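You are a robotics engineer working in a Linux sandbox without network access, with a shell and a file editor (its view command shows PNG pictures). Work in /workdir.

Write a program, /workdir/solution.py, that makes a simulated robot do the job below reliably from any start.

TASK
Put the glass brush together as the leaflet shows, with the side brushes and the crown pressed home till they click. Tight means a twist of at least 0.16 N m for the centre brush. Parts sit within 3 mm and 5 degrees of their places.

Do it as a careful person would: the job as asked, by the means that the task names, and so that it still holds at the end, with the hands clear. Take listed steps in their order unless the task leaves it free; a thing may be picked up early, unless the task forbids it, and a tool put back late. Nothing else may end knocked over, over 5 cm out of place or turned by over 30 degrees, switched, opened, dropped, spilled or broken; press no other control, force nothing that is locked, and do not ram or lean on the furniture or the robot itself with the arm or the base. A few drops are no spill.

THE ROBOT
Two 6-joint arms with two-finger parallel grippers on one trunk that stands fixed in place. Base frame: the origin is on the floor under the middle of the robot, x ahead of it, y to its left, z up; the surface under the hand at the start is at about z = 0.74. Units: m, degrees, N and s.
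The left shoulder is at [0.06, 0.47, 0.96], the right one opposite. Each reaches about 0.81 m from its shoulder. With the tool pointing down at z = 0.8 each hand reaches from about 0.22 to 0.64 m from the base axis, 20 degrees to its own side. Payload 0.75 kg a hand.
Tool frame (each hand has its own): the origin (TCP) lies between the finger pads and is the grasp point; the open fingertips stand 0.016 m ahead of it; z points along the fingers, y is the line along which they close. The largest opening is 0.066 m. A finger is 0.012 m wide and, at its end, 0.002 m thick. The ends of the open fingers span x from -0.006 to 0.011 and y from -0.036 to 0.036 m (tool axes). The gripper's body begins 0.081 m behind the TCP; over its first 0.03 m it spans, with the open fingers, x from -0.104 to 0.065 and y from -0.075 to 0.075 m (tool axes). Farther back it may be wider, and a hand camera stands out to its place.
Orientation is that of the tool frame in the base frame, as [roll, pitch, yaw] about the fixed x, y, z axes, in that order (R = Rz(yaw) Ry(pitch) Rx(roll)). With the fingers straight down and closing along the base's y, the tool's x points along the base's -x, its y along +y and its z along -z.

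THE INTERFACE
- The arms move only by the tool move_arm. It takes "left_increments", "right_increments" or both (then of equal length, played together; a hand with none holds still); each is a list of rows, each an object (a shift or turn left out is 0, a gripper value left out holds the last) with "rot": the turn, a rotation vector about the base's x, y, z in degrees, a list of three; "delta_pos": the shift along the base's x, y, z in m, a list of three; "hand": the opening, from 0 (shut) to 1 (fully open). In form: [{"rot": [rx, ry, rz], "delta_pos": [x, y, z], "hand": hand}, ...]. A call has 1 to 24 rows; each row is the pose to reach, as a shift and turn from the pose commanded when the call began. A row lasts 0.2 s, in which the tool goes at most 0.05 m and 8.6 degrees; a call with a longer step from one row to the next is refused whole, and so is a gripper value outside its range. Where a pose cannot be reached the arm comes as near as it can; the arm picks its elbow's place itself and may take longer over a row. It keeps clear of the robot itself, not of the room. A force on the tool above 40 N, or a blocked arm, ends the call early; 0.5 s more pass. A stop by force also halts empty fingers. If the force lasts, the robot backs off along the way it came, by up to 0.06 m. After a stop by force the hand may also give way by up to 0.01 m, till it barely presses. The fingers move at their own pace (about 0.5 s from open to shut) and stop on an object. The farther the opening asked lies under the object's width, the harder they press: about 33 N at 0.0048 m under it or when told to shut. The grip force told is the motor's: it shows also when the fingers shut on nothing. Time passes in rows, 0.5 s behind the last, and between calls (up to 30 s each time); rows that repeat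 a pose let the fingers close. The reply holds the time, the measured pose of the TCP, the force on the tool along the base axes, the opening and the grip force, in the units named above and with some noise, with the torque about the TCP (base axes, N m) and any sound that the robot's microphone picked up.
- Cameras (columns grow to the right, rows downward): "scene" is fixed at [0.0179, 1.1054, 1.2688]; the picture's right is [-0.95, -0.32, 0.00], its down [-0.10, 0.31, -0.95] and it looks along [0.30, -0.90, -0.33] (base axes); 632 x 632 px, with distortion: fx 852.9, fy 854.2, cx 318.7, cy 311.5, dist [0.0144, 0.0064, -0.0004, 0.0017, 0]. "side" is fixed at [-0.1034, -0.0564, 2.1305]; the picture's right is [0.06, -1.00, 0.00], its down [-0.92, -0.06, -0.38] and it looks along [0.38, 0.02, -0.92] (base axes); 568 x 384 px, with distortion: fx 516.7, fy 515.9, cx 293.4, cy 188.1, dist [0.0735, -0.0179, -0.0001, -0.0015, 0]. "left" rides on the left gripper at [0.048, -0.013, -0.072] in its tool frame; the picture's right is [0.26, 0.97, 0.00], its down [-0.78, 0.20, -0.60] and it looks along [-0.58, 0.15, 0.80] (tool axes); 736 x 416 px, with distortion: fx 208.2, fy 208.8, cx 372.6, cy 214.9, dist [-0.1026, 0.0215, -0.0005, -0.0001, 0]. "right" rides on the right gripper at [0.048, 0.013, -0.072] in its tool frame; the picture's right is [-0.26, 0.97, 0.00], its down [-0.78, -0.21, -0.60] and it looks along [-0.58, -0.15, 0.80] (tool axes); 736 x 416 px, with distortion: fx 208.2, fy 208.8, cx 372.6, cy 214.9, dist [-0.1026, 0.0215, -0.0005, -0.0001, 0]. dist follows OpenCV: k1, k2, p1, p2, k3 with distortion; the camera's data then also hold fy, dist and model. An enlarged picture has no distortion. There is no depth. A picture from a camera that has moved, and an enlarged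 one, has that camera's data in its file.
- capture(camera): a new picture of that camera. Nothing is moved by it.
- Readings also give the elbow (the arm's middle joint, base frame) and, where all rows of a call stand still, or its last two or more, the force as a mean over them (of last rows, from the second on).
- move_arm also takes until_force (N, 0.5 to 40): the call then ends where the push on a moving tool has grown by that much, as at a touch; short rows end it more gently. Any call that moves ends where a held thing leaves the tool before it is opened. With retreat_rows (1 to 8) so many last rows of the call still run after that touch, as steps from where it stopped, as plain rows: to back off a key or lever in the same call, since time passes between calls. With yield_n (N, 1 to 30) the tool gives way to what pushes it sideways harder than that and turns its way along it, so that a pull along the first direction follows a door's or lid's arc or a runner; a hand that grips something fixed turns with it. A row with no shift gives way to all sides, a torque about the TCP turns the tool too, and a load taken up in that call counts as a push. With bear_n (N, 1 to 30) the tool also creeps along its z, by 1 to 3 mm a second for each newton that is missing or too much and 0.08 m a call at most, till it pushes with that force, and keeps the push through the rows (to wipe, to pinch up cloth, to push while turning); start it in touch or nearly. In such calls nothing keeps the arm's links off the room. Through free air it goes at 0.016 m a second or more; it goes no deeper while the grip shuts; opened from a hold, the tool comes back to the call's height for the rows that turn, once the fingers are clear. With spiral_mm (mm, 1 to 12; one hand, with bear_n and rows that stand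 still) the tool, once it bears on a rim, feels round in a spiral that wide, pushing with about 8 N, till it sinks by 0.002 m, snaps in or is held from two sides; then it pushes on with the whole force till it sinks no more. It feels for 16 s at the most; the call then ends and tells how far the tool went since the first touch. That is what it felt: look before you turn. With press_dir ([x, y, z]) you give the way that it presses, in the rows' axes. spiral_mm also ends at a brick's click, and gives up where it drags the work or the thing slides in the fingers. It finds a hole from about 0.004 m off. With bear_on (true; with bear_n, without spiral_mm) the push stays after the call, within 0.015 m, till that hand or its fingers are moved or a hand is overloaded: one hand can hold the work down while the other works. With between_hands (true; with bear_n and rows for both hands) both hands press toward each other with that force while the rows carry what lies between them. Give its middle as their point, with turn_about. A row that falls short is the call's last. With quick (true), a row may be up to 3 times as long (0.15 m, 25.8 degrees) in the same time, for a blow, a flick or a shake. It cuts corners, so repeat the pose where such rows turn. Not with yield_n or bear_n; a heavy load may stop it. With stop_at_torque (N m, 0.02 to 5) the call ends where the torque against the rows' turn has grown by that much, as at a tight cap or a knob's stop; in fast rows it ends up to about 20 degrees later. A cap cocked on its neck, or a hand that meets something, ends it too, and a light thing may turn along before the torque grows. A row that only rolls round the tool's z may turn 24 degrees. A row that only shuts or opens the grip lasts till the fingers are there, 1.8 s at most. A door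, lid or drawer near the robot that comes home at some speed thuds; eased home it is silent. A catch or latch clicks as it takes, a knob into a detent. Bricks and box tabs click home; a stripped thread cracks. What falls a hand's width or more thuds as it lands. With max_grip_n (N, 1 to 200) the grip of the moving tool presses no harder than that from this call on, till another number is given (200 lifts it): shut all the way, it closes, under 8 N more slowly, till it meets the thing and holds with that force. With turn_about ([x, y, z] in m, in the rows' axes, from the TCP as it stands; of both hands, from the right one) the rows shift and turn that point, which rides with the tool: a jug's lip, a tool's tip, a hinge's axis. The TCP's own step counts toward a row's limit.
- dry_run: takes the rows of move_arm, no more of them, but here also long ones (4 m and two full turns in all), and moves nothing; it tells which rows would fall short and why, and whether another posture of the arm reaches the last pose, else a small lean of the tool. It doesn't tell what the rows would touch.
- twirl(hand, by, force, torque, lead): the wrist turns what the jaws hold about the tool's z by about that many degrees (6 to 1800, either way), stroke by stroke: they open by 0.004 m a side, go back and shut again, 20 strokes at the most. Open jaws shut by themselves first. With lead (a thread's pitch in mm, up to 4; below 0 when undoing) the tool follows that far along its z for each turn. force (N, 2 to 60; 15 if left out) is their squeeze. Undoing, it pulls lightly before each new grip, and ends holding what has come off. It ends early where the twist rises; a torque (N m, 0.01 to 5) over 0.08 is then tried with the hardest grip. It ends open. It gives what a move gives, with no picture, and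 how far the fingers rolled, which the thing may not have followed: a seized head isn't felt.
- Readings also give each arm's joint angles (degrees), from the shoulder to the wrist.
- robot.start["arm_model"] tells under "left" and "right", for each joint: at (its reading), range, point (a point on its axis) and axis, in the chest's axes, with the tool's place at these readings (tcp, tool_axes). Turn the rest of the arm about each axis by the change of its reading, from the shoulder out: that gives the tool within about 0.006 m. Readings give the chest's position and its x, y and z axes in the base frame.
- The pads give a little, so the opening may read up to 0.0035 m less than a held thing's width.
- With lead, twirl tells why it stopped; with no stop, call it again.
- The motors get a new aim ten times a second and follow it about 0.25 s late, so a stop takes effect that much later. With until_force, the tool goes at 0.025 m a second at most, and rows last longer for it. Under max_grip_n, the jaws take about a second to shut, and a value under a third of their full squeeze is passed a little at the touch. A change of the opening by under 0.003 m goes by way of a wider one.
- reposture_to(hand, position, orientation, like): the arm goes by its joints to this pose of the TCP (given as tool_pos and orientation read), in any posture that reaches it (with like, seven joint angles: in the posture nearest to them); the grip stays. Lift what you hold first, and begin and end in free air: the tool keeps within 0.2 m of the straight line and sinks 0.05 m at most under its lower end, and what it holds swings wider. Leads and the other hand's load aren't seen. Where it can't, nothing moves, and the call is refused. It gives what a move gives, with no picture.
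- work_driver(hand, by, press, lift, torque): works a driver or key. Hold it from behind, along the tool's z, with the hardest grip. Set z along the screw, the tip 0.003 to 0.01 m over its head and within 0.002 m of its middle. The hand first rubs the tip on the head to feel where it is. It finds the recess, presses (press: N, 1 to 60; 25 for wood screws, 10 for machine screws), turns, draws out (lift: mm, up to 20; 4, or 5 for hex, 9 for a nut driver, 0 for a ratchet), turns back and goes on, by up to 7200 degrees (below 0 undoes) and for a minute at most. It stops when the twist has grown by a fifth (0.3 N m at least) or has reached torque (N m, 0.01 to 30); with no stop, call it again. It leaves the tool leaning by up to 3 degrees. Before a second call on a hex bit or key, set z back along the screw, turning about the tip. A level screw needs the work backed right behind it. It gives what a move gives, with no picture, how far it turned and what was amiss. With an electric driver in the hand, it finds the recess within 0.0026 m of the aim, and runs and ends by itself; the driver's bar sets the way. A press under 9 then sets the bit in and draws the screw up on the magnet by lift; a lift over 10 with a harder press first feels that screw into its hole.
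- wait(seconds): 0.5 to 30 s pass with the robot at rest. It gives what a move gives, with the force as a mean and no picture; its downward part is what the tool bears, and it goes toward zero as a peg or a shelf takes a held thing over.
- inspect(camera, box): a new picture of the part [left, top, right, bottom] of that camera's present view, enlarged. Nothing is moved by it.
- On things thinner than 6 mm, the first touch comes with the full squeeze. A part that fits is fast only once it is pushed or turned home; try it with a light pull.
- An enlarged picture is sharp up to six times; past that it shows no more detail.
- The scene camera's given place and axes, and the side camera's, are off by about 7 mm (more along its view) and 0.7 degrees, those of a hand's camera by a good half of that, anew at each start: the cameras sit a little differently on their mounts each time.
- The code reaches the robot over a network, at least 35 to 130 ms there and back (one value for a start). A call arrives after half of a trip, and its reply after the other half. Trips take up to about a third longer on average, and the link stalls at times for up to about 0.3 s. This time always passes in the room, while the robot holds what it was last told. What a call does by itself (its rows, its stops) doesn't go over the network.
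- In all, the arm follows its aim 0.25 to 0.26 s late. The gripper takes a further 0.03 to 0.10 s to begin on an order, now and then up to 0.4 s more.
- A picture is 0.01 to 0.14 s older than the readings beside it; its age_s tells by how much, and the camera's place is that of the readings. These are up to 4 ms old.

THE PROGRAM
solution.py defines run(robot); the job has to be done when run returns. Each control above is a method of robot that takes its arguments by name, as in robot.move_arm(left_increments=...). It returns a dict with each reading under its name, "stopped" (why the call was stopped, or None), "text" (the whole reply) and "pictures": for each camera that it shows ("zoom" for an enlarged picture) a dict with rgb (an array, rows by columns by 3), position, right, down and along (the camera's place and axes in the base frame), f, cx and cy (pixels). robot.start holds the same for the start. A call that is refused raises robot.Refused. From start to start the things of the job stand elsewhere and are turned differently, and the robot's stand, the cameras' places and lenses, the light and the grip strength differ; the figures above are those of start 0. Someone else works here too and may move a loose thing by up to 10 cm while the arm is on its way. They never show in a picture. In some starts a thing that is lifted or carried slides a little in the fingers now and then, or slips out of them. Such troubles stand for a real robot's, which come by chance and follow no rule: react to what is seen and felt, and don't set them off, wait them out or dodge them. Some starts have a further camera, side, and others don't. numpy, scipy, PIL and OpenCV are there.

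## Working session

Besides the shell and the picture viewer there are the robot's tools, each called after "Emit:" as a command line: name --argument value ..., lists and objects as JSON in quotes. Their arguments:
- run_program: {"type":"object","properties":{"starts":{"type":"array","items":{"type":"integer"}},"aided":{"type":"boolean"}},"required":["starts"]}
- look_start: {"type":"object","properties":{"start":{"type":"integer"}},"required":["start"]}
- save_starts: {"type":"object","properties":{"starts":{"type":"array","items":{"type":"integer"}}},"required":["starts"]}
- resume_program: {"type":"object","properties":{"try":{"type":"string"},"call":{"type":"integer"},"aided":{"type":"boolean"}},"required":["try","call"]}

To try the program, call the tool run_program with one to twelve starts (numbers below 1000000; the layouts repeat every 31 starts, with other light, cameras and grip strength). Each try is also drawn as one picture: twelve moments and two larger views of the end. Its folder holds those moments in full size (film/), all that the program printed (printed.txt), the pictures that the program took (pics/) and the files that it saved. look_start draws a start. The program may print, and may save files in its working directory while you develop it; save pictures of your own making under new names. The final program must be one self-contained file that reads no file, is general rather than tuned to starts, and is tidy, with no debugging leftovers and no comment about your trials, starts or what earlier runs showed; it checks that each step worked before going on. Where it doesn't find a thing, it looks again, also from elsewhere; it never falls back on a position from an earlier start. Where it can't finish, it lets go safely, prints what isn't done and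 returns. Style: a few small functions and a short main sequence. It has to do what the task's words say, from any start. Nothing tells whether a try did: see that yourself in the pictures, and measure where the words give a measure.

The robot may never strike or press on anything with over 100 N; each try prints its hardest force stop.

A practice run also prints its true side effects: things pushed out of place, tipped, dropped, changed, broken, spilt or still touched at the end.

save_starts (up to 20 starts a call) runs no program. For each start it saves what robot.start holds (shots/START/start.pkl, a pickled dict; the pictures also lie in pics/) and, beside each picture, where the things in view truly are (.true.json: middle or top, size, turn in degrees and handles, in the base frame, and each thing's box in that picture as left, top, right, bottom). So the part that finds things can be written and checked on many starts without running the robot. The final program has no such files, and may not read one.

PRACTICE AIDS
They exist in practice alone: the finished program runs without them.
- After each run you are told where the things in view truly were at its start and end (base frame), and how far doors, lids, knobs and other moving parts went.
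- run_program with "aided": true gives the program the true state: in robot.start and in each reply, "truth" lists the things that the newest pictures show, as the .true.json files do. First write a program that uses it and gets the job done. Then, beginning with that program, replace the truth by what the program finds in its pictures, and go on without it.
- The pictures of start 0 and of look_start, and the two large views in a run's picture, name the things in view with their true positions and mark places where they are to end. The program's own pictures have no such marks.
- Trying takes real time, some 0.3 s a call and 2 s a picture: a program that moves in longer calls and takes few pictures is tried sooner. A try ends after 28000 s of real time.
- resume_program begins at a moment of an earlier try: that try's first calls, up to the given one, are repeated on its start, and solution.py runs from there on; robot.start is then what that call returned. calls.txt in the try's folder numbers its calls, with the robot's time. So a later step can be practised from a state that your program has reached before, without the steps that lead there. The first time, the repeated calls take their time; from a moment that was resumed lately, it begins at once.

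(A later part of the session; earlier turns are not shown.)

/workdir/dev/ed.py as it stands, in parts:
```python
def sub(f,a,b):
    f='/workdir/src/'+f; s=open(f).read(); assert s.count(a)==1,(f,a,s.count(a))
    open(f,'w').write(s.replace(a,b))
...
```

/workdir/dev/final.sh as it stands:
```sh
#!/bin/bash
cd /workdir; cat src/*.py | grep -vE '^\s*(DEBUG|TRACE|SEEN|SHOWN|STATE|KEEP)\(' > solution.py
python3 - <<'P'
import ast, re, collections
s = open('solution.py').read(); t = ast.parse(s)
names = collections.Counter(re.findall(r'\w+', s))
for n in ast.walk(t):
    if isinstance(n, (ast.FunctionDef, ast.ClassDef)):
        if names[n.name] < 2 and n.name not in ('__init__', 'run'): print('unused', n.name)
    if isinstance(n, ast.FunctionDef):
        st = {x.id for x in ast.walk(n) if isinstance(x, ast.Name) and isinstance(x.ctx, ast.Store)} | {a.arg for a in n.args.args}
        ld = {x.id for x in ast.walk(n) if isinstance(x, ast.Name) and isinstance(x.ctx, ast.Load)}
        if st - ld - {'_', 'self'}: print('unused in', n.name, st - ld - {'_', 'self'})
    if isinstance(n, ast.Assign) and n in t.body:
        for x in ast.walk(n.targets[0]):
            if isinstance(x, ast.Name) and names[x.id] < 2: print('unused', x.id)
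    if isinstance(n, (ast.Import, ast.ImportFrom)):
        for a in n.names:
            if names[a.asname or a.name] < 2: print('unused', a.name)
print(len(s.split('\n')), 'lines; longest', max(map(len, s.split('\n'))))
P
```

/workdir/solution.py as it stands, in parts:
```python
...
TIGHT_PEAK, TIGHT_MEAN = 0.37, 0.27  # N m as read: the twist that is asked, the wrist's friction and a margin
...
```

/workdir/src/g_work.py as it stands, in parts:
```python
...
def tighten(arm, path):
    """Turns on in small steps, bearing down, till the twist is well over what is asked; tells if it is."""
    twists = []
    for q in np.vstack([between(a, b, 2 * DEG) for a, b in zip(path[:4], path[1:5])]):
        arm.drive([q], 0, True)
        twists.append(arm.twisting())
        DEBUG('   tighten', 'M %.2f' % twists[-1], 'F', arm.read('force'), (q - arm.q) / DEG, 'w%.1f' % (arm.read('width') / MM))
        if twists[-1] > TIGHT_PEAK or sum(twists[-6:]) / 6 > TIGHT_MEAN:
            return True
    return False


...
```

```bash
cd /workdir && for s in 78 75 107; do echo == $s; grep -E "crown|Trouble" runs/035_start$s/lines.txt | cut -c1-130; done; for s in 42 73 65; do echo == $s; grep -B3 -A0 -E "snag" runs/035_start$s/lines.txt | cut -c1-130;  done; for d in runs/035_*; do echo $d $(grep -E "tighten" $d/lines.txt | awk '{print $6}' | tr '\n' ' ') '|' $(grep " stroke " $d/lines.txt | tail -1 | awk '{print $5}') '|' $(grep -c "heard: snap" $d/lines.txt) '|' $(grep "above seat" $d/lines.txt | awk '{print $NF}' | tr '\n' ' '); done
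```

```text
== 78
 301 c71 v8  find crown 8 [ 391.3 -182.   758.8] up1.00 s0.44 122
 398 c85 v12  see crown 2 mid [-0.5  0.9  0.2] rot [ 0. -0.  0.] s0.54 n169
 966 c264 v49  find crown 2 [ 401.3 -194.9  762.8] up1.00 s0.09 19
 966 c264 v51  find crown 2 [ 462.  -188.1  757.6] up1.00 s0.61 89
 966 c264 v51 Trouble: the crown is not where it was seen.
1039 c280 v59  find crown 8 [ 462.1 -187.9  763.9] up1.00 s0.46 152
1072 c285 v59  find crown 2 [ 462.8 -188.7  757.6] up1.00 s0.64 138
1072 c285 v61 take crown right 20 True
1085 c288 v61  see crown 1 mid [ 0.3 -0.7 -0.6] rot [ 0. -0.  0.] s0.75 n89
1123 c300 v62  see crown 2 mid [-0.3 -1.5  2.5] rot [ 0.5 -1.2 -0.8] s0.50 n133
1168 c313 v66  see crown 2 mid [ 0.  -0.5  0.8] rot [-0.2 -0.  -0. ] s0.78 n196
1168 c313 v66 The crown is mounted.
== 75
 256 c61 v8  find crown 8 [ 314.3 -194.2  761.9] up1.00 s0.44 115
 332 c72 v12  see crown 2 mid [ 0.6 -0.5 -2.6] rot [-0.   0.1 -0. ] s0.55 n154
 796 c238 v41  find crown 2 [ 314.8 -194.4  758.4] up1.00 s0.71 146
 796 c238 v43 take crown right 5 True
 809 c241 v43  see crown 1 mid [ 0. -0.  0.] rot [0. 0. 0.] s0.00 n62
 809 c241 v44 Trouble: the crown has moved.
 878 c257 v52  find crown 8 [ 302.4 -171.7  750.2] up0.01 s0.13 54
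 878 c257 v52  find crown 8 [ 297.2 -141.9  759.3] up1.00 s0.49 146
 909 c261 v52  see crown 2 mid [ 0.1 -1.3  0.3] rot [ 0.  0. -0.] s0.62 n172
 920 c264 v54  find crown 2 [ 297.5 -143.2  759.1] up1.00 s0.71 148
 920 c264 v56 take crown right 5 True
 937 c268 v56  see crown 1 mid [-0.  -0.5 -1. ] rot [ 0. -0. -0.] s0.76 n76
 974 c280 v57  see crown 2 mid [ 0.5 -1.4  4.7] rot [0.2 0.6 0. ] s0.55 n84
1039 c310 v61  see crown 2 mid [0.3 0.  0.1] rot [ 0.1  0.2 -0. ] s0.67 n199
1039 c310 v61 The crown is mounted.
== 107
 289 c64 v8  find crown 8 [ 282.4 -164.3  758.5] up1.00 s0.52 139
 367 c76 v12  see crown 2 mid [-0.2  0.5  1.6] rot [ 0.3 -0.2  0.1] s0.60 n162
 842 c239 v41  find crown 2 [ 282.7 -164.1  759.9] up1.00 s0.66 134
 842 c239 v43 take crown right 10 True
 851 c241 v43  see crown 1 mid [0. 0. 0.] rot [ 0. -0. -0.] s0.00 n80
 851 c241 v44 Trouble: the crown has moved.
 928 c260 v52  find crown 8 [ 282.7 -164.1  761.5] up1.00 s0.00 0
 928 c260 v52  find crown 8 [ 236.  -242.9  760.4] up1.00 s0.54 135
 951 c264 v52  see crown 2 mid [-0.1 -0.5 -1.5] rot [ 0.  0. -0.] s0.69 n166
 965 c267 v54  find crown 2 [ 236.4 -244.3  760.2] up1.00 s0.78 167
 965 c267 v56 take crown right 15 True
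 973 c269 v56  see crown 1 mid [-0.9 -0.3 -0.7] rot [0. 0. 0.] s0.73 n85
1014 c281 v57  see crown 2 mid [-0.6 -0.9  2.2] rot [-2.8  0.8 -0. ] s0.56 n148
1056 c298 v61  see crown 2 mid [0.4 0.  0.8] rot [-0.9  0.5 -0. ] s0.74 n194
1056 c298 v61 The crown is mounted.
== 42
1256 c364 v65  find blue b 2 [535.7 208.7 770.9] up0.01 s0.70 376
1256 c364 v67 take blue brush left 80 False
1269 c367 v67  see blue b 1 mid [-0.1 -0.2  0.2] rot [ 0.1 -0.   0. ] s0.70 n200
1275 c370 v68   snag t1275 [ 4.5 -1.6 10.3] F [-13.5   7.   15.5] w62.5 
== 73
1313 c371 v75  find blue b 2 [535.3 209.7 771.1] up-0.00 s0.68 362
1313 c371 v77 take blue brush left 80 False
1325 c374 v77  see blue b 1 mid [-0.1 -0.1  0.1] rot [ 0. -0. -0.] s0.68 n207
1330 c377 v78   snag t1330 [ 3.7 -2.6 10.3] F [-7.   3.3 15.8] w63.2 
--
1433 c401 v86  find blue b 2 [539.7 207.  771.3] up0.01 s0.69 354
1433 c401 v88 take blue brush left 75 False
1450 c405 v88  see blue b 1 mid [-0.4  0.4 -0.5] rot [ 0.  0. -0.] s0.68 n232
1455 c408 v89   snag t1455 [ 2.5 -0.8  6.4] F [-9.3  4.1 10.5] w63.6 
== 65
1156 c329 v62  find blue b 2 [472.1 159.5 771.2] up-0.00 s0.66 355
1156 c329 v64 take blue brush left 90 False
1169 c332 v64  see blue b 1 mid [0.  0.6 0.2] rot [ 0.1 -0.1  0. ] s0.73 n244
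1175 c335 v65   snag t1175 [ 2.2 -1.7  6.2] F [-2.   0.8 16.1] w64.2 
runs/035_start105 0.23 0.26 0.35 0.36 0.32 0.32 | 1073 | 5 | 0.1 0.2 0.5 1.0 0.7 0.0 0.1 0.0
runs/035_start106 0.32 0.31 0.42 | 1102 | 5 | -0.2 0.1 0.9 0.6 0.2 -0.0 0.1 0.1
runs/035_start107 0.37 | 1087 | 5 | -0.3 0.2 0.8 1.1 0.6 0.2 0.2 0.2
runs/035_start34 0.30 0.29 0.24 0.22 0.27 0.32 | 1080 | 5 | -0.1 -0.9 0.7 0.5 0.5 -0.1 0.2 0.1
runs/035_start42 0.22 0.23 0.34 0.47 | 1094 | 5 | -0.5 0.0 0.8 0.5 0.7 0.3 -0.1 0.1
runs/035_start65 0.42 | 1102 | 5 | 0.0 0.2 1.4 0.4 0.3 0.1 0.2 0.1
runs/035_start70 0.42 | 1109 | 5 | 0.0 0.1 0.4 0.6 0.2 0.2 0.0 0.1
runs/035_start71 -0.03 0.17 0.25 0.24 0.30 0.41 | 1123 | 5 | -0.0 0.2 0.9 0.6 0.3 0.1 -0.1 0.1
runs/035_start73 0.19 0.22 0.30 0.27 0.19 0.17 0.24 0.26 0.28 0.31 0.32 0.43 | 1109 | 5 | -0.0 -0.4 0.7 0.5 0.6 0.7 0.2 0.1
runs/035_start75 0.32 0.41 | 1109 | 5 | -0.1 -0.2 0.1 0.3 -0.2 0.3 0.2 0.1
runs/035_start78 0.08 0.18 0.31 0.19 0.26 0.22 0.25 0.30 0.29 0.25 0.34 | 1102 | 5 | 0.0 -0.2 0.8 0.6 0.3 0.2 -0.2 0.2
runs/035_start80 0.22 0.20 0.20 0.33 0.50 | 1080 | 5 | -0.5 0.0 0.4 0.4 0.3 0.0 -0.1 0.2
```

```bash
cd /workdir && for s in 34 65 78 105 73; do echo == $s; grep -E "strokes" runs/035_start$s/lines.txt;  grep -E " stroke |tighten|see base 1|grip err" runs/035_start$s/lines.txt | tail -$((9+$(grep -c tighten runs/035_start$s/lines.txt))) | cut -c1-150; grep -A1 tighten runs/035_start$s/lines.txt | tail -1; done; cat dev/bench.py
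```

```text
== 34
 551 c133 v29 strokes right 0 19
 708 c188 v36   stroke 907 left 1.4 M 0.07 F [12.7 11.9  5.5] None
 719 c192 v36  see base 1 mid [-0.1 -0.4  0.1] rot [-0.  -0.  -0.3] s0.74 n456
 722 c194 v37   grip err [ 0.2 -0.  -0.3]
 727 c195 v37   stroke 1037 left 0.8 M 0.12 F [ 2.5  2.7 12.9] False
 737 c199 v37  see base 1 mid [ 0.2 -0.2 -0.3] rot [-0.  -0.  -0.1] s0.77 n453
 740 c201 v38   grip err [ 0.3  0.9 -0.4]
 743 c202 v38   stroke 1080 left 0.3 M -0.26 F [2.9 3.1 2.5] stopped in row 7 (ri
 750 c205 v38  see base 1 mid [-0.   0.6  0.1] rot [-0.2 -0.3 -0. ] s0.77 n476
 757 c210 v39   grip err [ 0.1 -0.1 -0.5]
 759 c211 v39    tighten M 0.30 F [-11.8 -13.    4.2] [ 0.  -0.1  0.1  0.  -0.   1.4] w29.0
 760 c212 v39    tighten M 0.29 F [-4.5 -5.5  4.8] [-0.  -0.1  0.2  0.1 -0.1  1. ] w29.0
 762 c213 v39    tighten M 0.24 F [-1.3 -2.2  3.8] [ 0.1 -0.1  0.2  0.  -0.1  1. ] w28.7
 763 c214 v39    tighten M 0.22 F [ 9.7  6.7 10.3] [ 0.  -0.   0.1  0.   0.   1. ] w28.7
 764 c215 v39    tighten M 0.27 F [-3.  -4.   7.3] [ 0.1 -0.1  0.1 -0.   0.1  1.3] w28.7
 766 c216 v39    tighten M 0.32 F [ 1.3 -0.2  5.2] [ 0.  -0.2  0.2  0.1 -0.1  1.2] w28.7
 787 c223 v39  see base 2 mid [ 0.4 -0.1 -0.1] rot [ 0.1  0.5 -0.1] s0.69 n587
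== 65
 562 c137 v29 strokes right 0 19
 728 c196 v36   stroke 907 left 1.5 M 0.04 F [2.9 3.2 0.2] None
 738 c200 v36  see base 1 mid [ 0.3 -0.1 -0.1] rot [-0. -0. -0.] s0.74 n473
 743 c203 v37   grip err [0.3 0.5 0.1]
 749 c204 v37   stroke 1037 left 1.0 M 0.12 F [10.   9.5  2. ] None
 760 c208 v37  see base 1 mid [ 0.3  0.  -0.2] rot [-0.  0. -0.] s0.76 n473
 766 c212 v38   grip err [0.2 0.7 0.1]
 770 c213 v38   stroke 1102 left 0.4 M -0.35 F [3.3 2.5 2.8] stopped in row 10 (r
 775 c216 v38  see base 1 mid [-0.5  0.6  0.2] rot [0.4 0.4 0. ] s0.76 n491
 780 c219 v39   grip err [ 0.3  0.  -0.7]
 782 c220 v39    tighten M 0.42 F [2.1 1.1 8. ] [ 0.  -0.   0.1  0.  -0.1  1.5] w28.8
 804 c227 v39  see base 2 mid [-0.   0.4 -0.9] rot [-0.2 -0.3  0. ] s0.72 n619
== 78
 690 c165 v37 strokes right 30 19
 852 c218 v44   stroke 907 left 1.5 M 0.03 F [ -7.7 -12.7  -1.1] None
 863 c222 v44  see base 1 mid [-0.9  0.2  0.2] rot [0.  0.  0.5] s0.68 n334
 866 c224 v45   grip err [ 0.2  0.6 -0.5]
 872 c225 v45   stroke 1037 left 0.9 M -0.04 F [ -7.3 -13.    0. ] None
 882 c229 v45  see base 1 mid [-0.8  0.2 -0.2] rot [ 0.  -0.   0.4] s0.66 n325
 888 c233 v46   grip err [0.6 0.3 0.8]
 894 c234 v46   stroke 1102 left 0.4 M -0.07 F [2.4 3.8 3.7] stopped in row 11 (r
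 898 c237 v46  see base 1 mid [ 0.1 -0.5  0.1] rot [ 0.1 -0.1 -0. ] s0.66 n380
 904 c241 v47   grip err [ 0.8 -0.1  0.2]
 906 c242 v47    tighten M 0.08 F [-4.  -5.3  9.9] [0.  0.  0.  0.1 0.2 0.7] w28.8
 907 c243 v47    tighten M 0.18 F [ -8.1 -11.    7.6] [-0.  -0.1  0.2  0.3  0.2  0.7] w28.8
 909 c244 v47    tighten M 0.31 F [3.6 2.  8.4] [-0.  -0.1  0.1  0.3  0.1  0.9] w28.8
 910 c245 v47    tighten M 0.19 F [ 0.4 -1.9  8.1] [-0.1 -0.1  0.2  0.5  0.1  0.3] w28.8
 912 c246 v47    tighten M 0.26 F [4.2 2.3 9.3] [ 0.1 -0.   0.1 -0.   0.2  1.1] w28.8
 913 c247 v47    tighten M 0.22 F [ 0.9 -1.5  9.3] [-0.   0.  -0.   0.3  0.4  0.6] w28.8
 914 c248 v47    tighten M 0.25 F [-10.3 -13.7   7.2] [ 0.  -0.3  0.5 -0.  -0.3  1.3] w28.8
 916 c249 v47    tighten M 0.30 F [11.  11.1  4.1] [-0.  -0.1  0.1  0.3  0.2  0.8] w28.6
 917 c250 v47    tighten M 0.29 F [-7.7 -9.8  7.2] [-0.  -0.1  0.2  0.2  0.1  1. ] w28.8
 919 c251 v47    tighten M 0.25 F [-4.7 -6.4  4. ] [ 0.  -0.   0.1  0.1  0.1  1.1] w28.6
 920 c252 v47    tighten M 0.34 F [ -8.  -10.1   6.3] [ 0.1 -0.1  0.3 -0.   0.   1.5] w28.8
 944 c259 v47  see base 2 mid [ 0.6  1.8 -0.9] rot [ 0.   0.3 -0. ] s0.61 n615
== 105
 530 c127 v29 strokes right 0 19
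 698 c186 v36   stroke 907 left 1.5 M -0.02 F [2.9 4.1 0.4] None
 708 c190 v36  see base 1 mid [-0.1 -0.1 -0.3] rot [ 0.  -0.1 -0.1] s0.74 n455
 711 c192 v37   grip err [ 0.4  0.4 -0.6]
 719 c193 v37   stroke 1037 left 1.0 M 0.03 F [ 8.9 10.3  2. ] None
 729 c197 v37  see base 1 mid [ 0.1 -0.1  0.2] rot [ 0.  -0.1  0. ] s0.71 n454
 734 c200 v38   grip err [-0.2  0.3  0.4]
 736 c201 v38   stroke 1073 left 0.4 M -0.25 F [-1.7 -0.2  2.2] stopped in row 6 (ri
 741 c204 v38  see base 1 mid [-0.2  0.2  0. ] rot [-0.1  0.2  0.1] s0.76 n474
 746 c207 v39   grip err [-0.   0.5 -1.1]
 747 c208 v39    tighten M 0.23 F [-1.9 -2.6 12.2] [ 0.  -0.   0.1 -0.2 -0.   1.1] w28.9
 749 c209 v39    tighten M 0.26 F [-0.9 -2.8 12.7] [-0.  -0.   0.1  0.   0.   1.1] w28.9
 750 c210 v39    tighten M 0.35 F [-6.8 -7.5 11.9] [-0.1 -0.   0.1  0.1  0.   0.9] w28.9
 751 c211 v39    tighten M 0.36 F [-6.3 -5.8  8. ] [-0.1 -0.   0.1  0.1  0.   1.3] w28.9
 753 c212 v39    tighten M 0.32 F [-4.8 -3.6  9.7] [-0.  -0.1  0.2  0.1 -0.   1.1] w28.9
 754 c213 v39    tighten M 0.32 F [ 3.9  2.9 14.2] [-0.  -0.1  0.2  0.  -0.1  1.4] w28.9
 776 c220 v39  see base 2 mid [ 0.3  0.1 -1.1] rot [ 0.3  0.2 -0. ] s0.73 n604
== 73
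 617 c142 v39 strokes right 20 19
 781 c203 v46   stroke 907 left 1.4 M -0.00 F [ 0.4 -1.7 -0.8] None
 791 c207 v46  see base 1 mid [-0.1 -0.1 -0.1] rot [ 0. -0.  0.] s0.79 n338
 794 c209 v47   grip err [0.4 0.2 0.2]
 799 c210 v47   stroke 1037 left 0.9 M 0.13 F [ -9.1 -17.3   5.4] False
 809 c214 v47  see base 1 mid [-0.1  0.  -0.1] rot [-0.  0.  0.] s0.77 n334
 814 c217 v48   grip err [ 0.3 -0.3  1.1]
 817 c218 v48   stroke 1109 left 0.3 M -0.22 F [1.8 3.3 1.5] stopped in row 11 (r
 821 c221 v48  see base 1 mid [-0.  -0.1  0. ] rot [ 0.2  0.  -0.1] s0.77 n351
 826 c224 v49   grip err [ 0.5 -0.2  0.8]
 827 c225 v49    tighten M 0.19 F [ -9.1 -14.1   6. ] [ 0.1 -0.1  0.2 -0.2 -0.   1. ] w28.9
 828 c226 v49    tighten M 0.22 F [6.4 7.  8.9] [ 0.1 -0.1  0.3 -0.2 -0.   1.5] w28.9
 830 c227 v49    tighten M 0.30 F [2.9 1.8 0.4] [ 0.1 -0.2  0.3 -0.2 -0.1  1.5] w28.9
 831 c228 v49    tighten M 0.27 F [6.9 8.9 2.3] [ 0.1 -0.2  0.4 -0.  -0.2  1.3] w28.9
 832 c229 v49    tighten M 0.19 F [8.1 8.6 2.3] [ 0.1 -0.2  0.3 -0.1 -0.1  1.2] w28.5
 834 c230 v49    tighten M 0.17 F [6.2 8.9 2.9] [ 0.  -0.2  0.4  0.1 -0.1  0.8] w28.5
 835 c231 v49    tighten M 0.24 F [7.7 7.6 2.6] [ 0.1 -0.2  0.4 -0.1 -0.1  1.2] w28.5
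 836 c232 v49    tighten M 0.26 F [6.1 6.7 2.5] [ 0.1 -0.1  0.2 -0.3 -0.   1.7] w28.5
 838 c233 v49    tighten M 0.28 F [-0.1 -1.9  0.1] [ 0.1 -0.2  0.3 -0.1 -0.1  1.5] w28.5
 839 c234 v49    tighten M 0.31 F [6.  6.4 0.7] [ 0.1 -0.1  0.2 -0.1  0.1  1.7] w28.5
 840 c235 v49    tighten M 0.32 F [7.5 8.6 9.6] [-0.  -0.1  0.1  0.2  0.2  1.5] w28.5
 842 c236 v49    tighten M 0.43 F [-2.8 -6.8  3.8] [ 0.  -0.1  0.1 -0.   0.2  2.1] w28.5
 866 c243 v49  see base 2 mid [-0.3  0.1 -0.4] rot [-0.2 -0.2 -0. ] s0.56 n624
# ---- bench: resume before the strokes
class Proxy:
    def __init__(s, robot, n):
        s._r = robot; s.start = dict(pickle.load(open('/workdir/shots/0/start.pkl', 'rb')))
        w = robot.wait(seconds=0.5); s.start.update({k: v for k, v in w.items() if k != 'pictures'}); s.Refused = robot.Refused
    def __getattr__(s, k):
        f = getattr(s._r, k)
        def g(**o):
            r = f(**o)
            if k in ('inspect', 'capture'):
                for t in r.get('truth', []):
                    if t['name'] in ('centre brush', 'brush base'): print('      TRUE', {a: b for a, b in t.items() if a not in ('box', 'size', 'handles')})
            return r
        return g
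def resumed(robot, run, call):
    S = pickle.load(open(f'/workdir/runs/{run}/states.pkl', 'rb'))[0]
    C = pickle.load(open(f'/workdir/runs/{run}/calls.pkl', 'rb'))[:call]
    L = [l for l in pickle.load(open(f'/workdir/runs/{run}/log.pkl', 'rb')) if l['call'] <= call]
    cell = Cell(Proxy(robot, 0))
    for a, d in zip(cell.arms, S['arms']):
        a.__dict__.update(d); c = [c for c in C if c['side'] == a.side][-1]; a.aim = c['aim']; a.gap = float(c['width'])
    cell.base = Thing('base', *S['base']); cell.loose = [Thing(n, p) for n, p in S['loose']]; cell.parts = list(cell.loose)
    cell.leaflet = S['leaflet']; cell.leaflet_width = 0.48; cell.floor = LOW
    brush = [t for t in cell.loose if t.name == 'centre brush'][0]
    cell.base.pose, brush.pose = L[-1]['items'][0][1], L[-1]['items'][1][1]
    return cell, brush
def _run(robot):
    cell, brush = resumed(robot, *BENCH)
    experiment(cell, brush)
```

```bash
cd /workdir && export PYTHONPATH=$PYTHONPATH:dev && python3 - <<'P'
from ed import *
sub('g_work.py',"sum(twists[-6:]) / 6 > TIGHT_MEAN","sum(twists[-8:]) / 8 > TIGHT_MEAN")
P
dev/final.sh && cp solution.py dev/final_036.py && cp -r src dev/src_036 && grep -nE "open\(|pickle|DEBUG|truth|start [0-9]|run [0-9]" solution.py; grep -n "#" solution.py; python3 -c "import solution"
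```

```text
1492 lines; longest 120
29:# ---------------------------------------------------------------- geometry
82:# ---------------------------------------------------------------- the parts' shapes
110:# The leaflet's order: the part, its seat on the base, how far above it the part engages, and if it clicks.
113:TIGHT_PEAK, TIGHT_MEAN = 0.37, 0.27  # N m as read: the twist that is asked, the wrist's friction and a margin
120:# ---------------------------------------------------------------- pictures
339:# ---------------------------------------------------------------- the arms
527:# ---------------------------------------------------------------- the room, paths and looks
771:# ---------------------------------------------------------------- finding things
989:# ---------------------------------------------------------------- grasps and routes
993:DETOUR = 8  # the cost of putting a part down to take it anew
1102:# ---------------------------------------------------------------- taking, passing and putting down
1236:# ---------------------------------------------------------------- mounting
1449:# ---------------------------------------------------------------- the job
```

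Emit:
run_program --starts '[144,143,141,22,23,24,25,26,27,28,29,30]'

```text
start 144: the program ran to its end; ended at 1498 s after 564 calls; force stops 0; side effects: none; picture: runs/036_start144/film.png
truly, at the start (base frame, m): brush base middle [0.452, -0.023, 0.763], turned -92.0 degrees; guide ring middle [0.415, -0.388, 0.754], turned 123.0 degrees; centre brush middle [0.574, -0.172, 0.827], turned 144.0 degrees; crown brush middle [0.408, -0.135, 0.757], turned 169.0 degrees; side brush middle [0.409, 0.134, 0.819], turned -72.0 degrees; side brush middle [0.466, 0.227, 0.771], turned -75.0 degrees; side brush middle [0.58, 0.171, 0.819], turned -86.0 degrees; side brush middle [0.474, 0.37, 0.819], turned -2.0 degrees; side brush board middle [0.435, 0.24, 0.753], turned -90.0 degrees; centre brush board middle [0.435, -0.29, 0.752], turned -90.0 degrees
truly, at the end (base frame, m): brush base middle [0.452, -0.022, 0.763], turned -93.0 degrees; guide ring middle [0.452, -0.022, 0.908], turned -93.0 degrees; centre brush middle [0.452, -0.022, 0.857], turned 148.0 degrees; crown brush middle [0.452, -0.022, 0.951], turned 168.0 degrees; side brush middle [0.49, -0.066, 0.843], turned -49.0 degrees; side brush middle [0.408, -0.061, 0.843], turned -72.0 degrees; side brush middle [0.495, 0.016, 0.843], turned -159.0 degrees; side brush middle [0.413, 0.021, 0.843], turned -38.0 degrees; centre brush board middle [0.435, -0.29, 0.752], turned -90.0 degrees; side brush board middle [0.436, 0.239, 0.753], turned -90.0 degrees
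The centre brush is mounted.
The crown is mounted.
The red brush is mounted.
The red brush is mounted.
The blue brush is mounted.
The blue brush is mounted.
The guide ring is mounted.

start 143: the program ran to its end; ended at 1606 s after 588 calls; force stops 0; side effects: none; picture: runs/036_start143/film.png
truly, at the start (base frame, m): brush base middle [0.362, -0.155, 0.763], turned -106.0 degrees; guide ring middle [0.457, -0.529, 0.752], turned -19.0 degrees; centre brush middle [0.565, -0.267, 0.767], turned -20.0 degrees; crown brush middle [0.316, -0.422, 0.767], turned -81.0 degrees; side brush middle [0.517, -0.106, 0.763], turned 12.0 degrees; side brush middle [0.363, 0.203, 0.819], turned 66.0 degrees; side brush middle [0.393, 0.119, 0.771], turned -38.0 degrees; side brush middle [0.574, 0.028, 0.763], turned -49.0 degrees; side brush board middle [0.402, 0.079, 0.753], turned -91.0 degrees; centre brush board middle [0.368, -0.454, 0.752], turned -81.0 degrees; glass brush leaflet middle [0.701, -0.2, 0.873], turned -100.0 degrees
truly, at the end (base frame, m): brush base middle [0.362, -0.156, 0.763], turned -106.0 degrees; guide ring middle [0.363, -0.155, 0.908], turned 164.0 degrees; centre brush middle [0.362, -0.156, 0.857], turned -1.0 degrees; crown brush middle [0.362, -0.156, 0.951], turned -39.0 degrees; side brush middle [0.335, -0.105, 0.843], turned -28.0 degrees; side brush middle [0.413, -0.128, 0.843], turned 114.0 degrees; side brush middle [0.311, -0.183, 0.843], turned 22.0 degrees; side brush middle [0.39, -0.207, 0.843], turned -83.0 degrees; centre brush board middle [0.368, -0.454, 0.752], turned -81.0 degrees
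The centre brush is mounted.
The crown is mounted.
The red brush is mounted.
The red brush is mounted.
The blue brush is mounted.
The blue brush is mounted.
The guide ring is mounted.

start 141: the program ran to its end; ended at 1724 s after 636 calls; force stops 0; side effects: none; picture: runs/036_start141/film.png
truly, at the start (base frame, m): brush base middle [0.496, 0.028, 0.763], turned -6.0 degrees; guide ring middle [0.523, -0.276, 0.753], turned -179.0 degrees; centre brush middle [0.559, -0.158, 0.827], turned 96.0 degrees; crown brush middle [0.444, -0.451, 0.757], turned 5.0 degrees; side brush middle [0.441, 0.367, 0.819], turned 124.0 degrees; side brush middle [0.566, 0.23, 0.819], turned 91.0 degrees; side brush middle [0.458, 0.257, 0.771], turned -126.0 degrees; side brush middle [0.529, 0.346, 0.819], turned 101.0 degrees; side brush board middle [0.435, 0.24, 0.753], turned -90.0 degrees; centre brush board middle [0.419, -0.29, 0.752], turned -84.0 degrees
truly, at the end (base frame, m): brush base middle [0.498, 0.03, 0.763], turned -9.0 degrees; guide ring middle [0.498, 0.03, 0.908], turned -98.0 degrees; centre brush middle [0.498, 0.03, 0.857], turned 140.0 degrees; crown brush middle [0.498, 0.03, 0.951], turned 170.0 degrees; side brush middle [0.545, 0.064, 0.843], turned 139.0 degrees; side brush middle [0.464, 0.076, 0.843], turned 66.0 degrees; side brush middle [0.533, -0.017, 0.843], turned 34.0 degrees; side brush middle [0.452, -0.005, 0.843], turned 160.0 degrees; centre brush board middle [0.419, -0.29, 0.752], turned -85.0 degrees; side brush board middle [0.433, 0.238, 0.753], turned -91.0 degrees
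The centre brush is mounted.
The crown is mounted.
The red brush is mounted.
The red brush is mounted.
The blue brush is mounted.
The blue brush is mounted.
Trouble: the guide ring is not where it was seen.
The guide ring is mounted.

start 22: the program ran to its end; ended at 1693 s after 637 calls; force stops 0; side effects: none; picture: runs/036_start22/film.png
truly, at the start (base frame, m): brush base middle [0.42, -0.056, 0.763], turned 177.0 degrees; guide ring middle [0.378, -0.48, 0.753], turned 41.0 degrees; centre brush middle [0.417, -0.124, 0.791], turned -147.0 degrees; crown brush middle [0.502, -0.327, 0.757], turned 86.0 degrees; side brush middle [0.502, 0.222, 0.819], turned 128.0 degrees; side brush middle [0.336, 0.186, 0.771], turned -78.0 degrees; side brush middle [0.357, 0.077, 0.819], turned -166.0 degrees; side brush middle [0.459, 0.311, 0.819], turned -174.0 degrees; side brush board middle [0.383, 0.184, 0.753], turned -94.0 degrees; centre brush board middle [0.374, -0.342, 0.752], turned -90.0 degrees; glass brush leaflet middle [0.686, -0.003, 0.873], turned -83.0 degrees
truly, at the end (base frame, m): brush base middle [0.421, -0.055, 0.763], turned 175.0 degrees; guide ring middle [0.421, -0.054, 0.908], turned 175.0 degrees; centre brush middle [0.421, -0.055, 0.857], turned 106.0 degrees; crown brush middle [0.421, -0.055, 0.951], turned 95.0 degrees; side brush middle [0.377, -0.092, 0.843], turned 72.0 degrees; side brush middle [0.458, -0.099, 0.843], turned -41.0 degrees; side brush middle [0.383, -0.011, 0.843], turned -174.0 degrees; side brush middle [0.465, -0.017, 0.843], turned -164.0 degrees; centre brush board middle [0.374, -0.342, 0.752], turned -90.0 degrees; side brush board middle [0.382, 0.185, 0.753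], turned -94.0 degrees
The centre brush is mounted.
The crown is mounted.
The red brush is mounted.
The red brush is mounted.
The blue brush is mounted.
The blue brush is mounted.
The guide ring is mounted.

start 23: the program ran to its end; ended at 1473 s after 549 calls; force stops 0; side effects: none; picture: runs/036_start23/film.png
truly, at the start (base frame, m): brush base middle [0.446, -0.082, 0.763], turned -45.0 degrees; guide ring middle [0.396, -0.443, 0.754], turned 136.0 degrees; centre brush middle [0.564, -0.348, 0.827], turned -6.0 degrees; crown brush middle [0.334, -0.274, 0.767], turned 110.0 degrees; side brush middle [0.42, 0.322, 0.819], turned 40.0 degrees; side brush middle [0.558, 0.281, 0.819], turned -102.0 degrees; side brush middle [0.51, 0.083, 0.819], turned -33.0 degrees; side brush middle [0.511, 0.181, 0.771], turned -133.0 degrees; side brush board middle [0.435, 0.19, 0.753], turned -90.0 degrees; centre brush board middle [0.409, -0.376, 0.752], turned -95.0 degrees; glass brush leaflet middle [0.74, -0.133, 0.873], turned -96.0 degrees
truly, at the end (base frame, m): brush base middle [0.445, -0.082, 0.763], turned -45.0 degrees; guide ring middle [0.446, -0.082, 0.908], turned -135.0 degrees; centre brush middle [0.445, -0.082, 0.857], turned 25.0 degrees; crown brush middle [0.445, -0.082, 0.951], turned -15.0 degrees; side brush middle [0.387, -0.082, 0.843], turned -62.0 degrees; side brush middle [0.445, -0.024, 0.843], turned -144.0 degrees; side brush middle [0.445, -0.14, 0.843], turned 9.0 degrees; side brush middle [0.503, -0.082, 0.843], turned 13.0 degrees; centre brush board middle [0.409, -0.376, 0.752], turned -95.0 degrees; side brush board middle [0.435, 0.19, 0.753], turned -90.0 degrees
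The centre brush is mounted.
The crown is mounted.
The red brush is mounted.
The red brush is mounted.
The blue brush is mounted.
The blue brush is mounted.
The guide ring is mounted.

start 24: the program ran to its end; ended at 1915 s after 708 calls; force stops 0; side effects: none; picture: runs/036_start24/film.png
truly, at the start (base frame, m): brush base middle [0.419, -0.012, 0.763], turned -86.0 degrees; guide ring middle [0.347, -0.414, 0.754], turned 62.0 degrees; centre brush middle [0.304, -0.19, 0.835], turned 23.0 degrees; crown brush middle [0.499, -0.155, 0.759], turned -113.0 degrees; side brush middle [0.334, 0.129, 0.819], turned -112.0 degrees; side brush middle [0.371, 0.305, 0.771], turned 5.0 degrees; side brush middle [0.336, 0.383, 0.819], turned 120.0 degrees; side brush middle [0.483, 0.296, 0.819], turned 151.0 degrees; centre brush board middle [0.328, -0.289, 0.752], turned -78.0 degrees; side brush board middle [0.385, 0.24, 0.753], turned -90.0 degrees; glass brush leaflet middle [0.691, -0.089, 0.873], turned -86.0 degrees
truly, at the end (base frame, m): brush base middle [0.419, -0.012, 0.763], turned -86.0 degrees; guide ring middle [0.42, -0.012, 0.908], turned -86.0 degrees; centre brush middle [0.419, -0.012, 0.857], turned -49.0 degrees; crown brush middle [0.419, -0.012, 0.951], turned -94.0 degrees; side brush middle [0.463, -0.051, 0.843], turned -82.0 degrees; side brush middle [0.457, 0.031, 0.843], turned 3.0 degrees; side brush middle [0.381, -0.056, 0.843], turned 81.0 degrees; side brush middle [0.376, 0.026, 0.843], turned 128.0 degrees; centre brush board middle [0.328, -0.289, 0.752], turned -78.0 degrees; side brush board middle [0.385, 0.24, 0.753], turned -90.0 degrees
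The centre brush is mounted.
The crown is mounted.
The red brush is mounted.
The red brush is mounted.
Trouble: the blue brush is not on its seat.
The blue brush is mounted.
The blue brush is mounted.
The guide ring is mounted.

start 25: the program ran to its end; ended at 1653 s after 581 calls; force stops 0; side effects: none; picture: runs/036_start25/film.png
truly, at the start (base frame, m): brush base middle [0.344, -0.005, 0.763], turned -89.0 degrees; guide ring middle [0.424, -0.37, 0.753], turned 33.0 degrees; centre brush middle [0.315, -0.146, 0.827], turned 83.0 degrees; crown brush middle [0.323, -0.22, 0.767], turned -38.0 degrees; side brush middle [0.357, 0.374, 0.819], turned 61.0 degrees; side brush middle [0.474, 0.174, 0.819], turned 149.0 degrees; side brush middle [0.309, 0.222, 0.771], turned -143.0 degrees; side brush middle [0.33, 0.128, 0.819], turned -179.0 degrees; side brush board middle [0.335, 0.24, 0.753], turned -90.0 degrees; centre brush board middle [0.335, -0.29, 0.752], turned -90.0 degrees; glass brush leaflet middle [0.632, 0.116, 0.873], turned -94.0 degrees
truly, at the end (base frame, m): brush base middle [0.345, -0.005, 0.763], turned -89.0 degrees; guide ring middle [0.345, -0.005, 0.908], turned -179.0 degrees; centre brush middle [0.345, -0.005, 0.857], turned 77.0 degrees; crown brush middle [0.345, -0.005, 0.951], turned -158.0 degrees; side brush middle [0.386, -0.045, 0.843], turned 148.0 degrees; side brush middle [0.385, 0.037, 0.843], turned 45.0 degrees; side brush middle [0.304, -0.047, 0.843], turned 141.0 degrees; side brush middle [0.303, 0.035, 0.843], turned 172.0 degrees; centre brush board middle [0.335, -0.29, 0.752], turned -90.0 degrees; side brush board middle [0.295, 0.16, 0.766], turned -19.0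 degrees
The centre brush is mounted.
The crown is mounted.
The red brush is mounted.
The red brush is mounted.
The blue brush is mounted.
The blue brush is mounted.
The guide ring is mounted.

start 26: the program ran to its end; ended at 1588 s after 595 calls; force stops 0; side effects: none; picture: runs/036_start26/film.png
truly, at the start (base frame, m): brush base middle [0.484, -0.059, 0.763], turned 94.0 degrees; guide ring middle [0.446, -0.465, 0.753], turned -136.0 degrees; centre brush middle [0.418, -0.208, 0.835], turned -90.0 degrees; crown brush middle [0.35, -0.233, 0.767], turned -127.0 degrees; side brush middle [0.56, 0.107, 0.819], turned 55.0 degrees; side brush middle [0.354, 0.225, 0.771], turned 74.0 degrees; side brush middle [0.581, 0.207, 0.819], turned 132.0 degrees; side brush middle [0.431, 0.12, 0.771], turned 13.0 degrees; side brush board middle [0.422, 0.206, 0.753], turned -92.0 degrees; centre brush board middle [0.43, -0.328, 0.752], turned -81.0 degrees
truly, at the end (base frame, m): brush base middle [0.48, -0.058, 0.763], turned 94.0 degrees; guide ring middle [0.48, -0.057, 0.908], turned 4.0 degrees; centre brush middle [0.48, -0.058, 0.857], turned -144.0 degrees; crown brush middle [0.48, -0.058, 0.951], turned 139.0 degrees; side brush middle [0.436, -0.02, 0.843], turned 44.0 degrees; side brush middle [0.442, -0.101, 0.843], turned -80.0 degrees; side brush middle [0.518, -0.014, 0.843], turned 133.0 degrees; side brush middle [0.523, -0.095, 0.843], turned 61.0 degrees; centre brush board middle [0.43, -0.328, 0.752], turned -81.0 degrees; side brush board middle [0.422, 0.206, 0.753], turned -92.0 degrees
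The centre brush is mounted.
The crown is mounted.
The red brush is mounted.
The red brush is mounted.
The blue brush is mounted.
The blue brush is mounted.
The guide ring is mounted.

start 27: the program ran to its end; ended at 1820 s after 651 calls; force stops 0; side effects: none; picture: runs/036_start27/film.png
truly, at the start (base frame, m): brush base middle [0.427, -0.05, 0.763], turned -133.0 degrees; guide ring middle [0.375, -0.44, 0.754], turned 180.0 degrees; centre brush middle [0.398, -0.253, 0.835], turned 20.0 degrees; crown brush middle [0.528, -0.243, 0.759], turned 99.0 degrees; side brush middle [0.343, 0.179, 0.771], turned -80.0 degrees; side brush middle [0.531, 0.23, 0.763], turned 150.0 degrees; side brush middle [0.474, 0.322, 0.819], turned 6.0 degrees; side brush middle [0.387, 0.334, 0.763], turned 72.0 degrees; side brush board middle [0.386, 0.19, 0.753], turned -90.0 degrees; centre brush board middle [0.372, -0.356, 0.752], turned -82.0 degrees; glass brush leaflet middle [0.692, -0.022, 0.873], turned -95.0 degrees
truly, at the end (base frame, m): brush base middle [0.427, -0.05, 0.763], turned -133.0 degrees; guide ring middle [0.427, -0.05, 0.908], turned 137.0 degrees; centre brush middle [0.427, -0.05, 0.857], turned 40.0 degrees; crown brush middle [0.427, -0.05, 0.951], turned 126.0 degrees; side brush middle [0.429, -0.108, 0.843], turned -9.0 degrees; side brush middle [0.369, -0.053, 0.843], turned 174.0 degrees; side brush middle [0.485, -0.048, 0.843], turned -119.0 degrees; side brush middle [0.424, 0.008, 0.843], turned 140.0 degrees; centre brush board middle [0.372, -0.356, 0.752], turned -82.0 degrees; side brush board middle [0.386, 0.19, 0.753], turned -90.0 degrees
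The centre brush is mounted.
The crown is mounted.
The red brush is mounted.
The red brush is mounted.
Trouble: the left arm was stopped: stopped in row 10 (left hand): the held thing left the tool; the commanded pose is now the measured one.
The blue brush is mounted.
The blue brush is mounted.
The guide ring is mounted.

start 28: the program ran to its end; ended at 1587 s after 595 calls; force stops 0; side effects: none; picture: runs/036_start28/film.png
truly, at the start (base frame, m): brush base middle [0.431, -0.098, 0.763], turned -71.0 degrees; guide ring middle [0.463, -0.487, 0.754], turned 67.0 degrees; centre brush middle [0.609, -0.313, 0.827], turned -157.0 degrees; crown brush middle [0.371, -0.271, 0.767], turned -126.0 degrees; side brush middle [0.317, 0.347, 0.763], turned -124.0 degrees; side brush middle [0.465, 0.284, 0.763], turned 139.0 degrees; side brush middle [0.566, 0.199, 0.819], turned -116.0 degrees; side brush middle [0.521, 0.065, 0.819], turned -170.0 degrees; side brush board middle [0.421, 0.146, 0.753], turned -89.0 degrees; centre brush board middle [0.425, -0.384, 0.752], turned -86.0 degrees
truly, at the end (base frame, m): brush base middle [0.429, -0.098, 0.763], turned -69.0 degrees; guide ring middle [0.43, -0.097, 0.908], turned 110.0 degrees; centre brush middle [0.429, -0.098, 0.857], turned -127.0 degrees; crown brush middle [0.429, -0.098, 0.951], turned -114.0 degrees; side brush middle [0.482, -0.122, 0.843], turned 40.0 degrees; side brush middle [0.405, -0.151, 0.843], turned -87.0 degrees; side brush middle [0.453, -0.045, 0.843], turned 165.0 degrees; side brush middle [0.377, -0.074, 0.843], turned -177.0 degrees; centre brush board middle [0.425, -0.384, 0.752], turned -86.0 degrees
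The centre brush is mounted.
The crown is mounted.
The red brush is mounted.
The red brush is mounted.
The blue brush is mounted.
The blue brush is mounted.
The guide ring is mounted.

start 29: the program ran to its end; ended at 2051 s after 724 calls; force stops 0; side effects: none; picture: runs/036_start29/film.png
truly, at the start (base frame, m): brush base middle [0.438, -0.027, 0.763], turned 173.0 degrees; guide ring middle [0.458, -0.408, 0.754], turned -119.0 degrees; centre brush middle [0.429, -0.18, 0.827], turned -46.0 degrees; crown brush middle [0.314, -0.202, 0.759], turned 86.0 degrees; side brush middle [0.347, 0.19, 0.771], turned 88.0 degrees; side brush middle [0.396, 0.305, 0.819], turned 47.0 degrees; side brush middle [0.512, 0.127, 0.819], turned -48.0 degrees; side brush middle [0.491, 0.227, 0.771], turned 142.0 degrees; side brush board middle [0.404, 0.188, 0.753], turned -88.0 degrees; centre brush board middle [0.386, -0.382, 0.752], turned -103.0 degrees; glass brush leaflet middle [0.69, -0.126, 0.873], turned -99.0 degrees
truly, at the end (base frame, m): brush base middle [0.374, -0.028, 0.763], turned 169.0 degrees; guide ring middle [0.374, -0.027, 0.908], turned -11.0 degrees; centre brush middle [0.374, -0.028, 0.857], turned -42.0 degrees; crown brush middle [0.374, -0.028, 0.951], turned -125.0 degrees; side brush middle [0.326, -0.06, 0.843], turned -20.0 degrees; side brush middle [0.342, 0.02, 0.843], turned 15.0 degrees; side brush middle [0.407, -0.076, 0.843], turned -56.0 degrees; side brush middle [0.422, 0.005, 0.843], turned -7.0 degrees; centre brush board middle [0.386, -0.382, 0.752], turned -103.0 degrees; side brush board middle [0.403, 0.189, 0.753], turned -88.0 degrees
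Trouble: the base has moved.
Trouble: the right hand finds no place to look from.
The centre brush is mounted.
The crown is mounted.
The red brush is mounted.
The red brush is mounted.
The blue brush is mounted.
The blue brush is mounted.
Trouble: the right arm was stopped: stopped in row 9 (right hand): the held thing left the tool; the commanded pose is now the measured one.
The guide ring is mounted.

start 30: the program ran to its end; ended at 1485 s after 548 calls; force stops 0; side effects: none; picture: runs/036_start30/film.png
truly, at the start (base frame, m): brush base middle [0.355, -0.06, 0.763], turned -90.0 degrees; guide ring middle [0.418, -0.375, 0.754], turned 29.0 degrees; centre brush middle [0.414, -0.2, 0.827], turned -161.0 degrees; crown brush middle [0.301, -0.414, 0.767], turned 165.0 degrees; side brush middle [0.307, 0.067, 0.819], turned 93.0 degrees; side brush middle [0.448, 0.127, 0.819], turned 115.0 degrees; side brush middle [0.377, 0.066, 0.819], turned 94.0 degrees; side brush middle [0.301, 0.315, 0.819], turned 60.0 degrees; side brush board middle [0.335, 0.19, 0.753], turned -90.0 degrees; centre brush board middle [0.336, -0.387, 0.752], turned -75.0 degrees; glass brush leaflet middle [0.662, -0.057, 0.873], turned -94.0 degrees
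truly, at the end (base frame, m): brush base middle [0.356, -0.06, 0.763], turned -91.0 degrees; guide ring middle [0.356, -0.06, 0.908], turned -91.0 degrees; centre brush middle [0.356, -0.06, 0.857], turned -145.0 degrees; crown brush middle [0.356, -0.06, 0.951], turned 79.0 degrees; side brush middle [0.396, -0.102, 0.843], turned 174.0 degrees; side brush middle [0.397, -0.02, 0.843], turned 57.0 degrees; side brush middle [0.314, -0.101, 0.843], turned 108.0 degrees; side brush middle [0.315, -0.019, 0.843], turned 44.0 degrees; centre brush board middle [0.336, -0.387, 0.752], turned -75.0 degrees; side brush board middle [0.335, 0.19, 0.753], turned -90.0 degrees
The centre brush is mounted.
The crown is mounted.
The red brush is mounted.
The red brush is mounted.
The blue brush is mounted.
The blue brush is mounted.
The guide ring is mounted.
```

```bash
cd /workdir; ls runs | tail -20; ls runs/036_start25 runs/036_start25/film; cat runs/036_start25/printed.txt; echo ------; cat runs/036_start29/printed.txt; diff solution.py dev/final_036.py && echo same
```

```text
035_start42
035_start65
035_start70
035_start71
035_start73
035_start75
035_start78
035_start80
036_start141
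036_start143
036_start144
036_start22
036_start23
036_start24
036_start25
036_start26
036_start27
036_start28
036_start29
036_start30
runs/036_start25:
calls.txt
film
film.png
pics
printed.txt
solution.py

runs/036_start25/film:
00_0s.png
01_46s.png
02_102s.png
03_152s.png
04_226s.png
05_360s.png
06_575s.png
07_791s.png
08_978s.png
09_1151s.png
10_1422s.png
11_1653s.png
The centre brush is mounted.
The crown is mounted.
The red brush is mounted.
The red brush is mounted.
The blue brush is mounted.
The blue brush is mounted.
The guide ring is mounted.
------
Trouble: the base has moved.
Trouble: the right hand finds no place to look from.
The centre brush is mounted.
The crown is mounted.
The red brush is mounted.
The red brush is mounted.
The blue brush is mounted.
The blue brush is mounted.
Trouble: the right arm was stopped: stopped in row 9 (right hand): the held thing left the tool; the commanded pose is now the measured one.
The guide ring is mounted.
same
```

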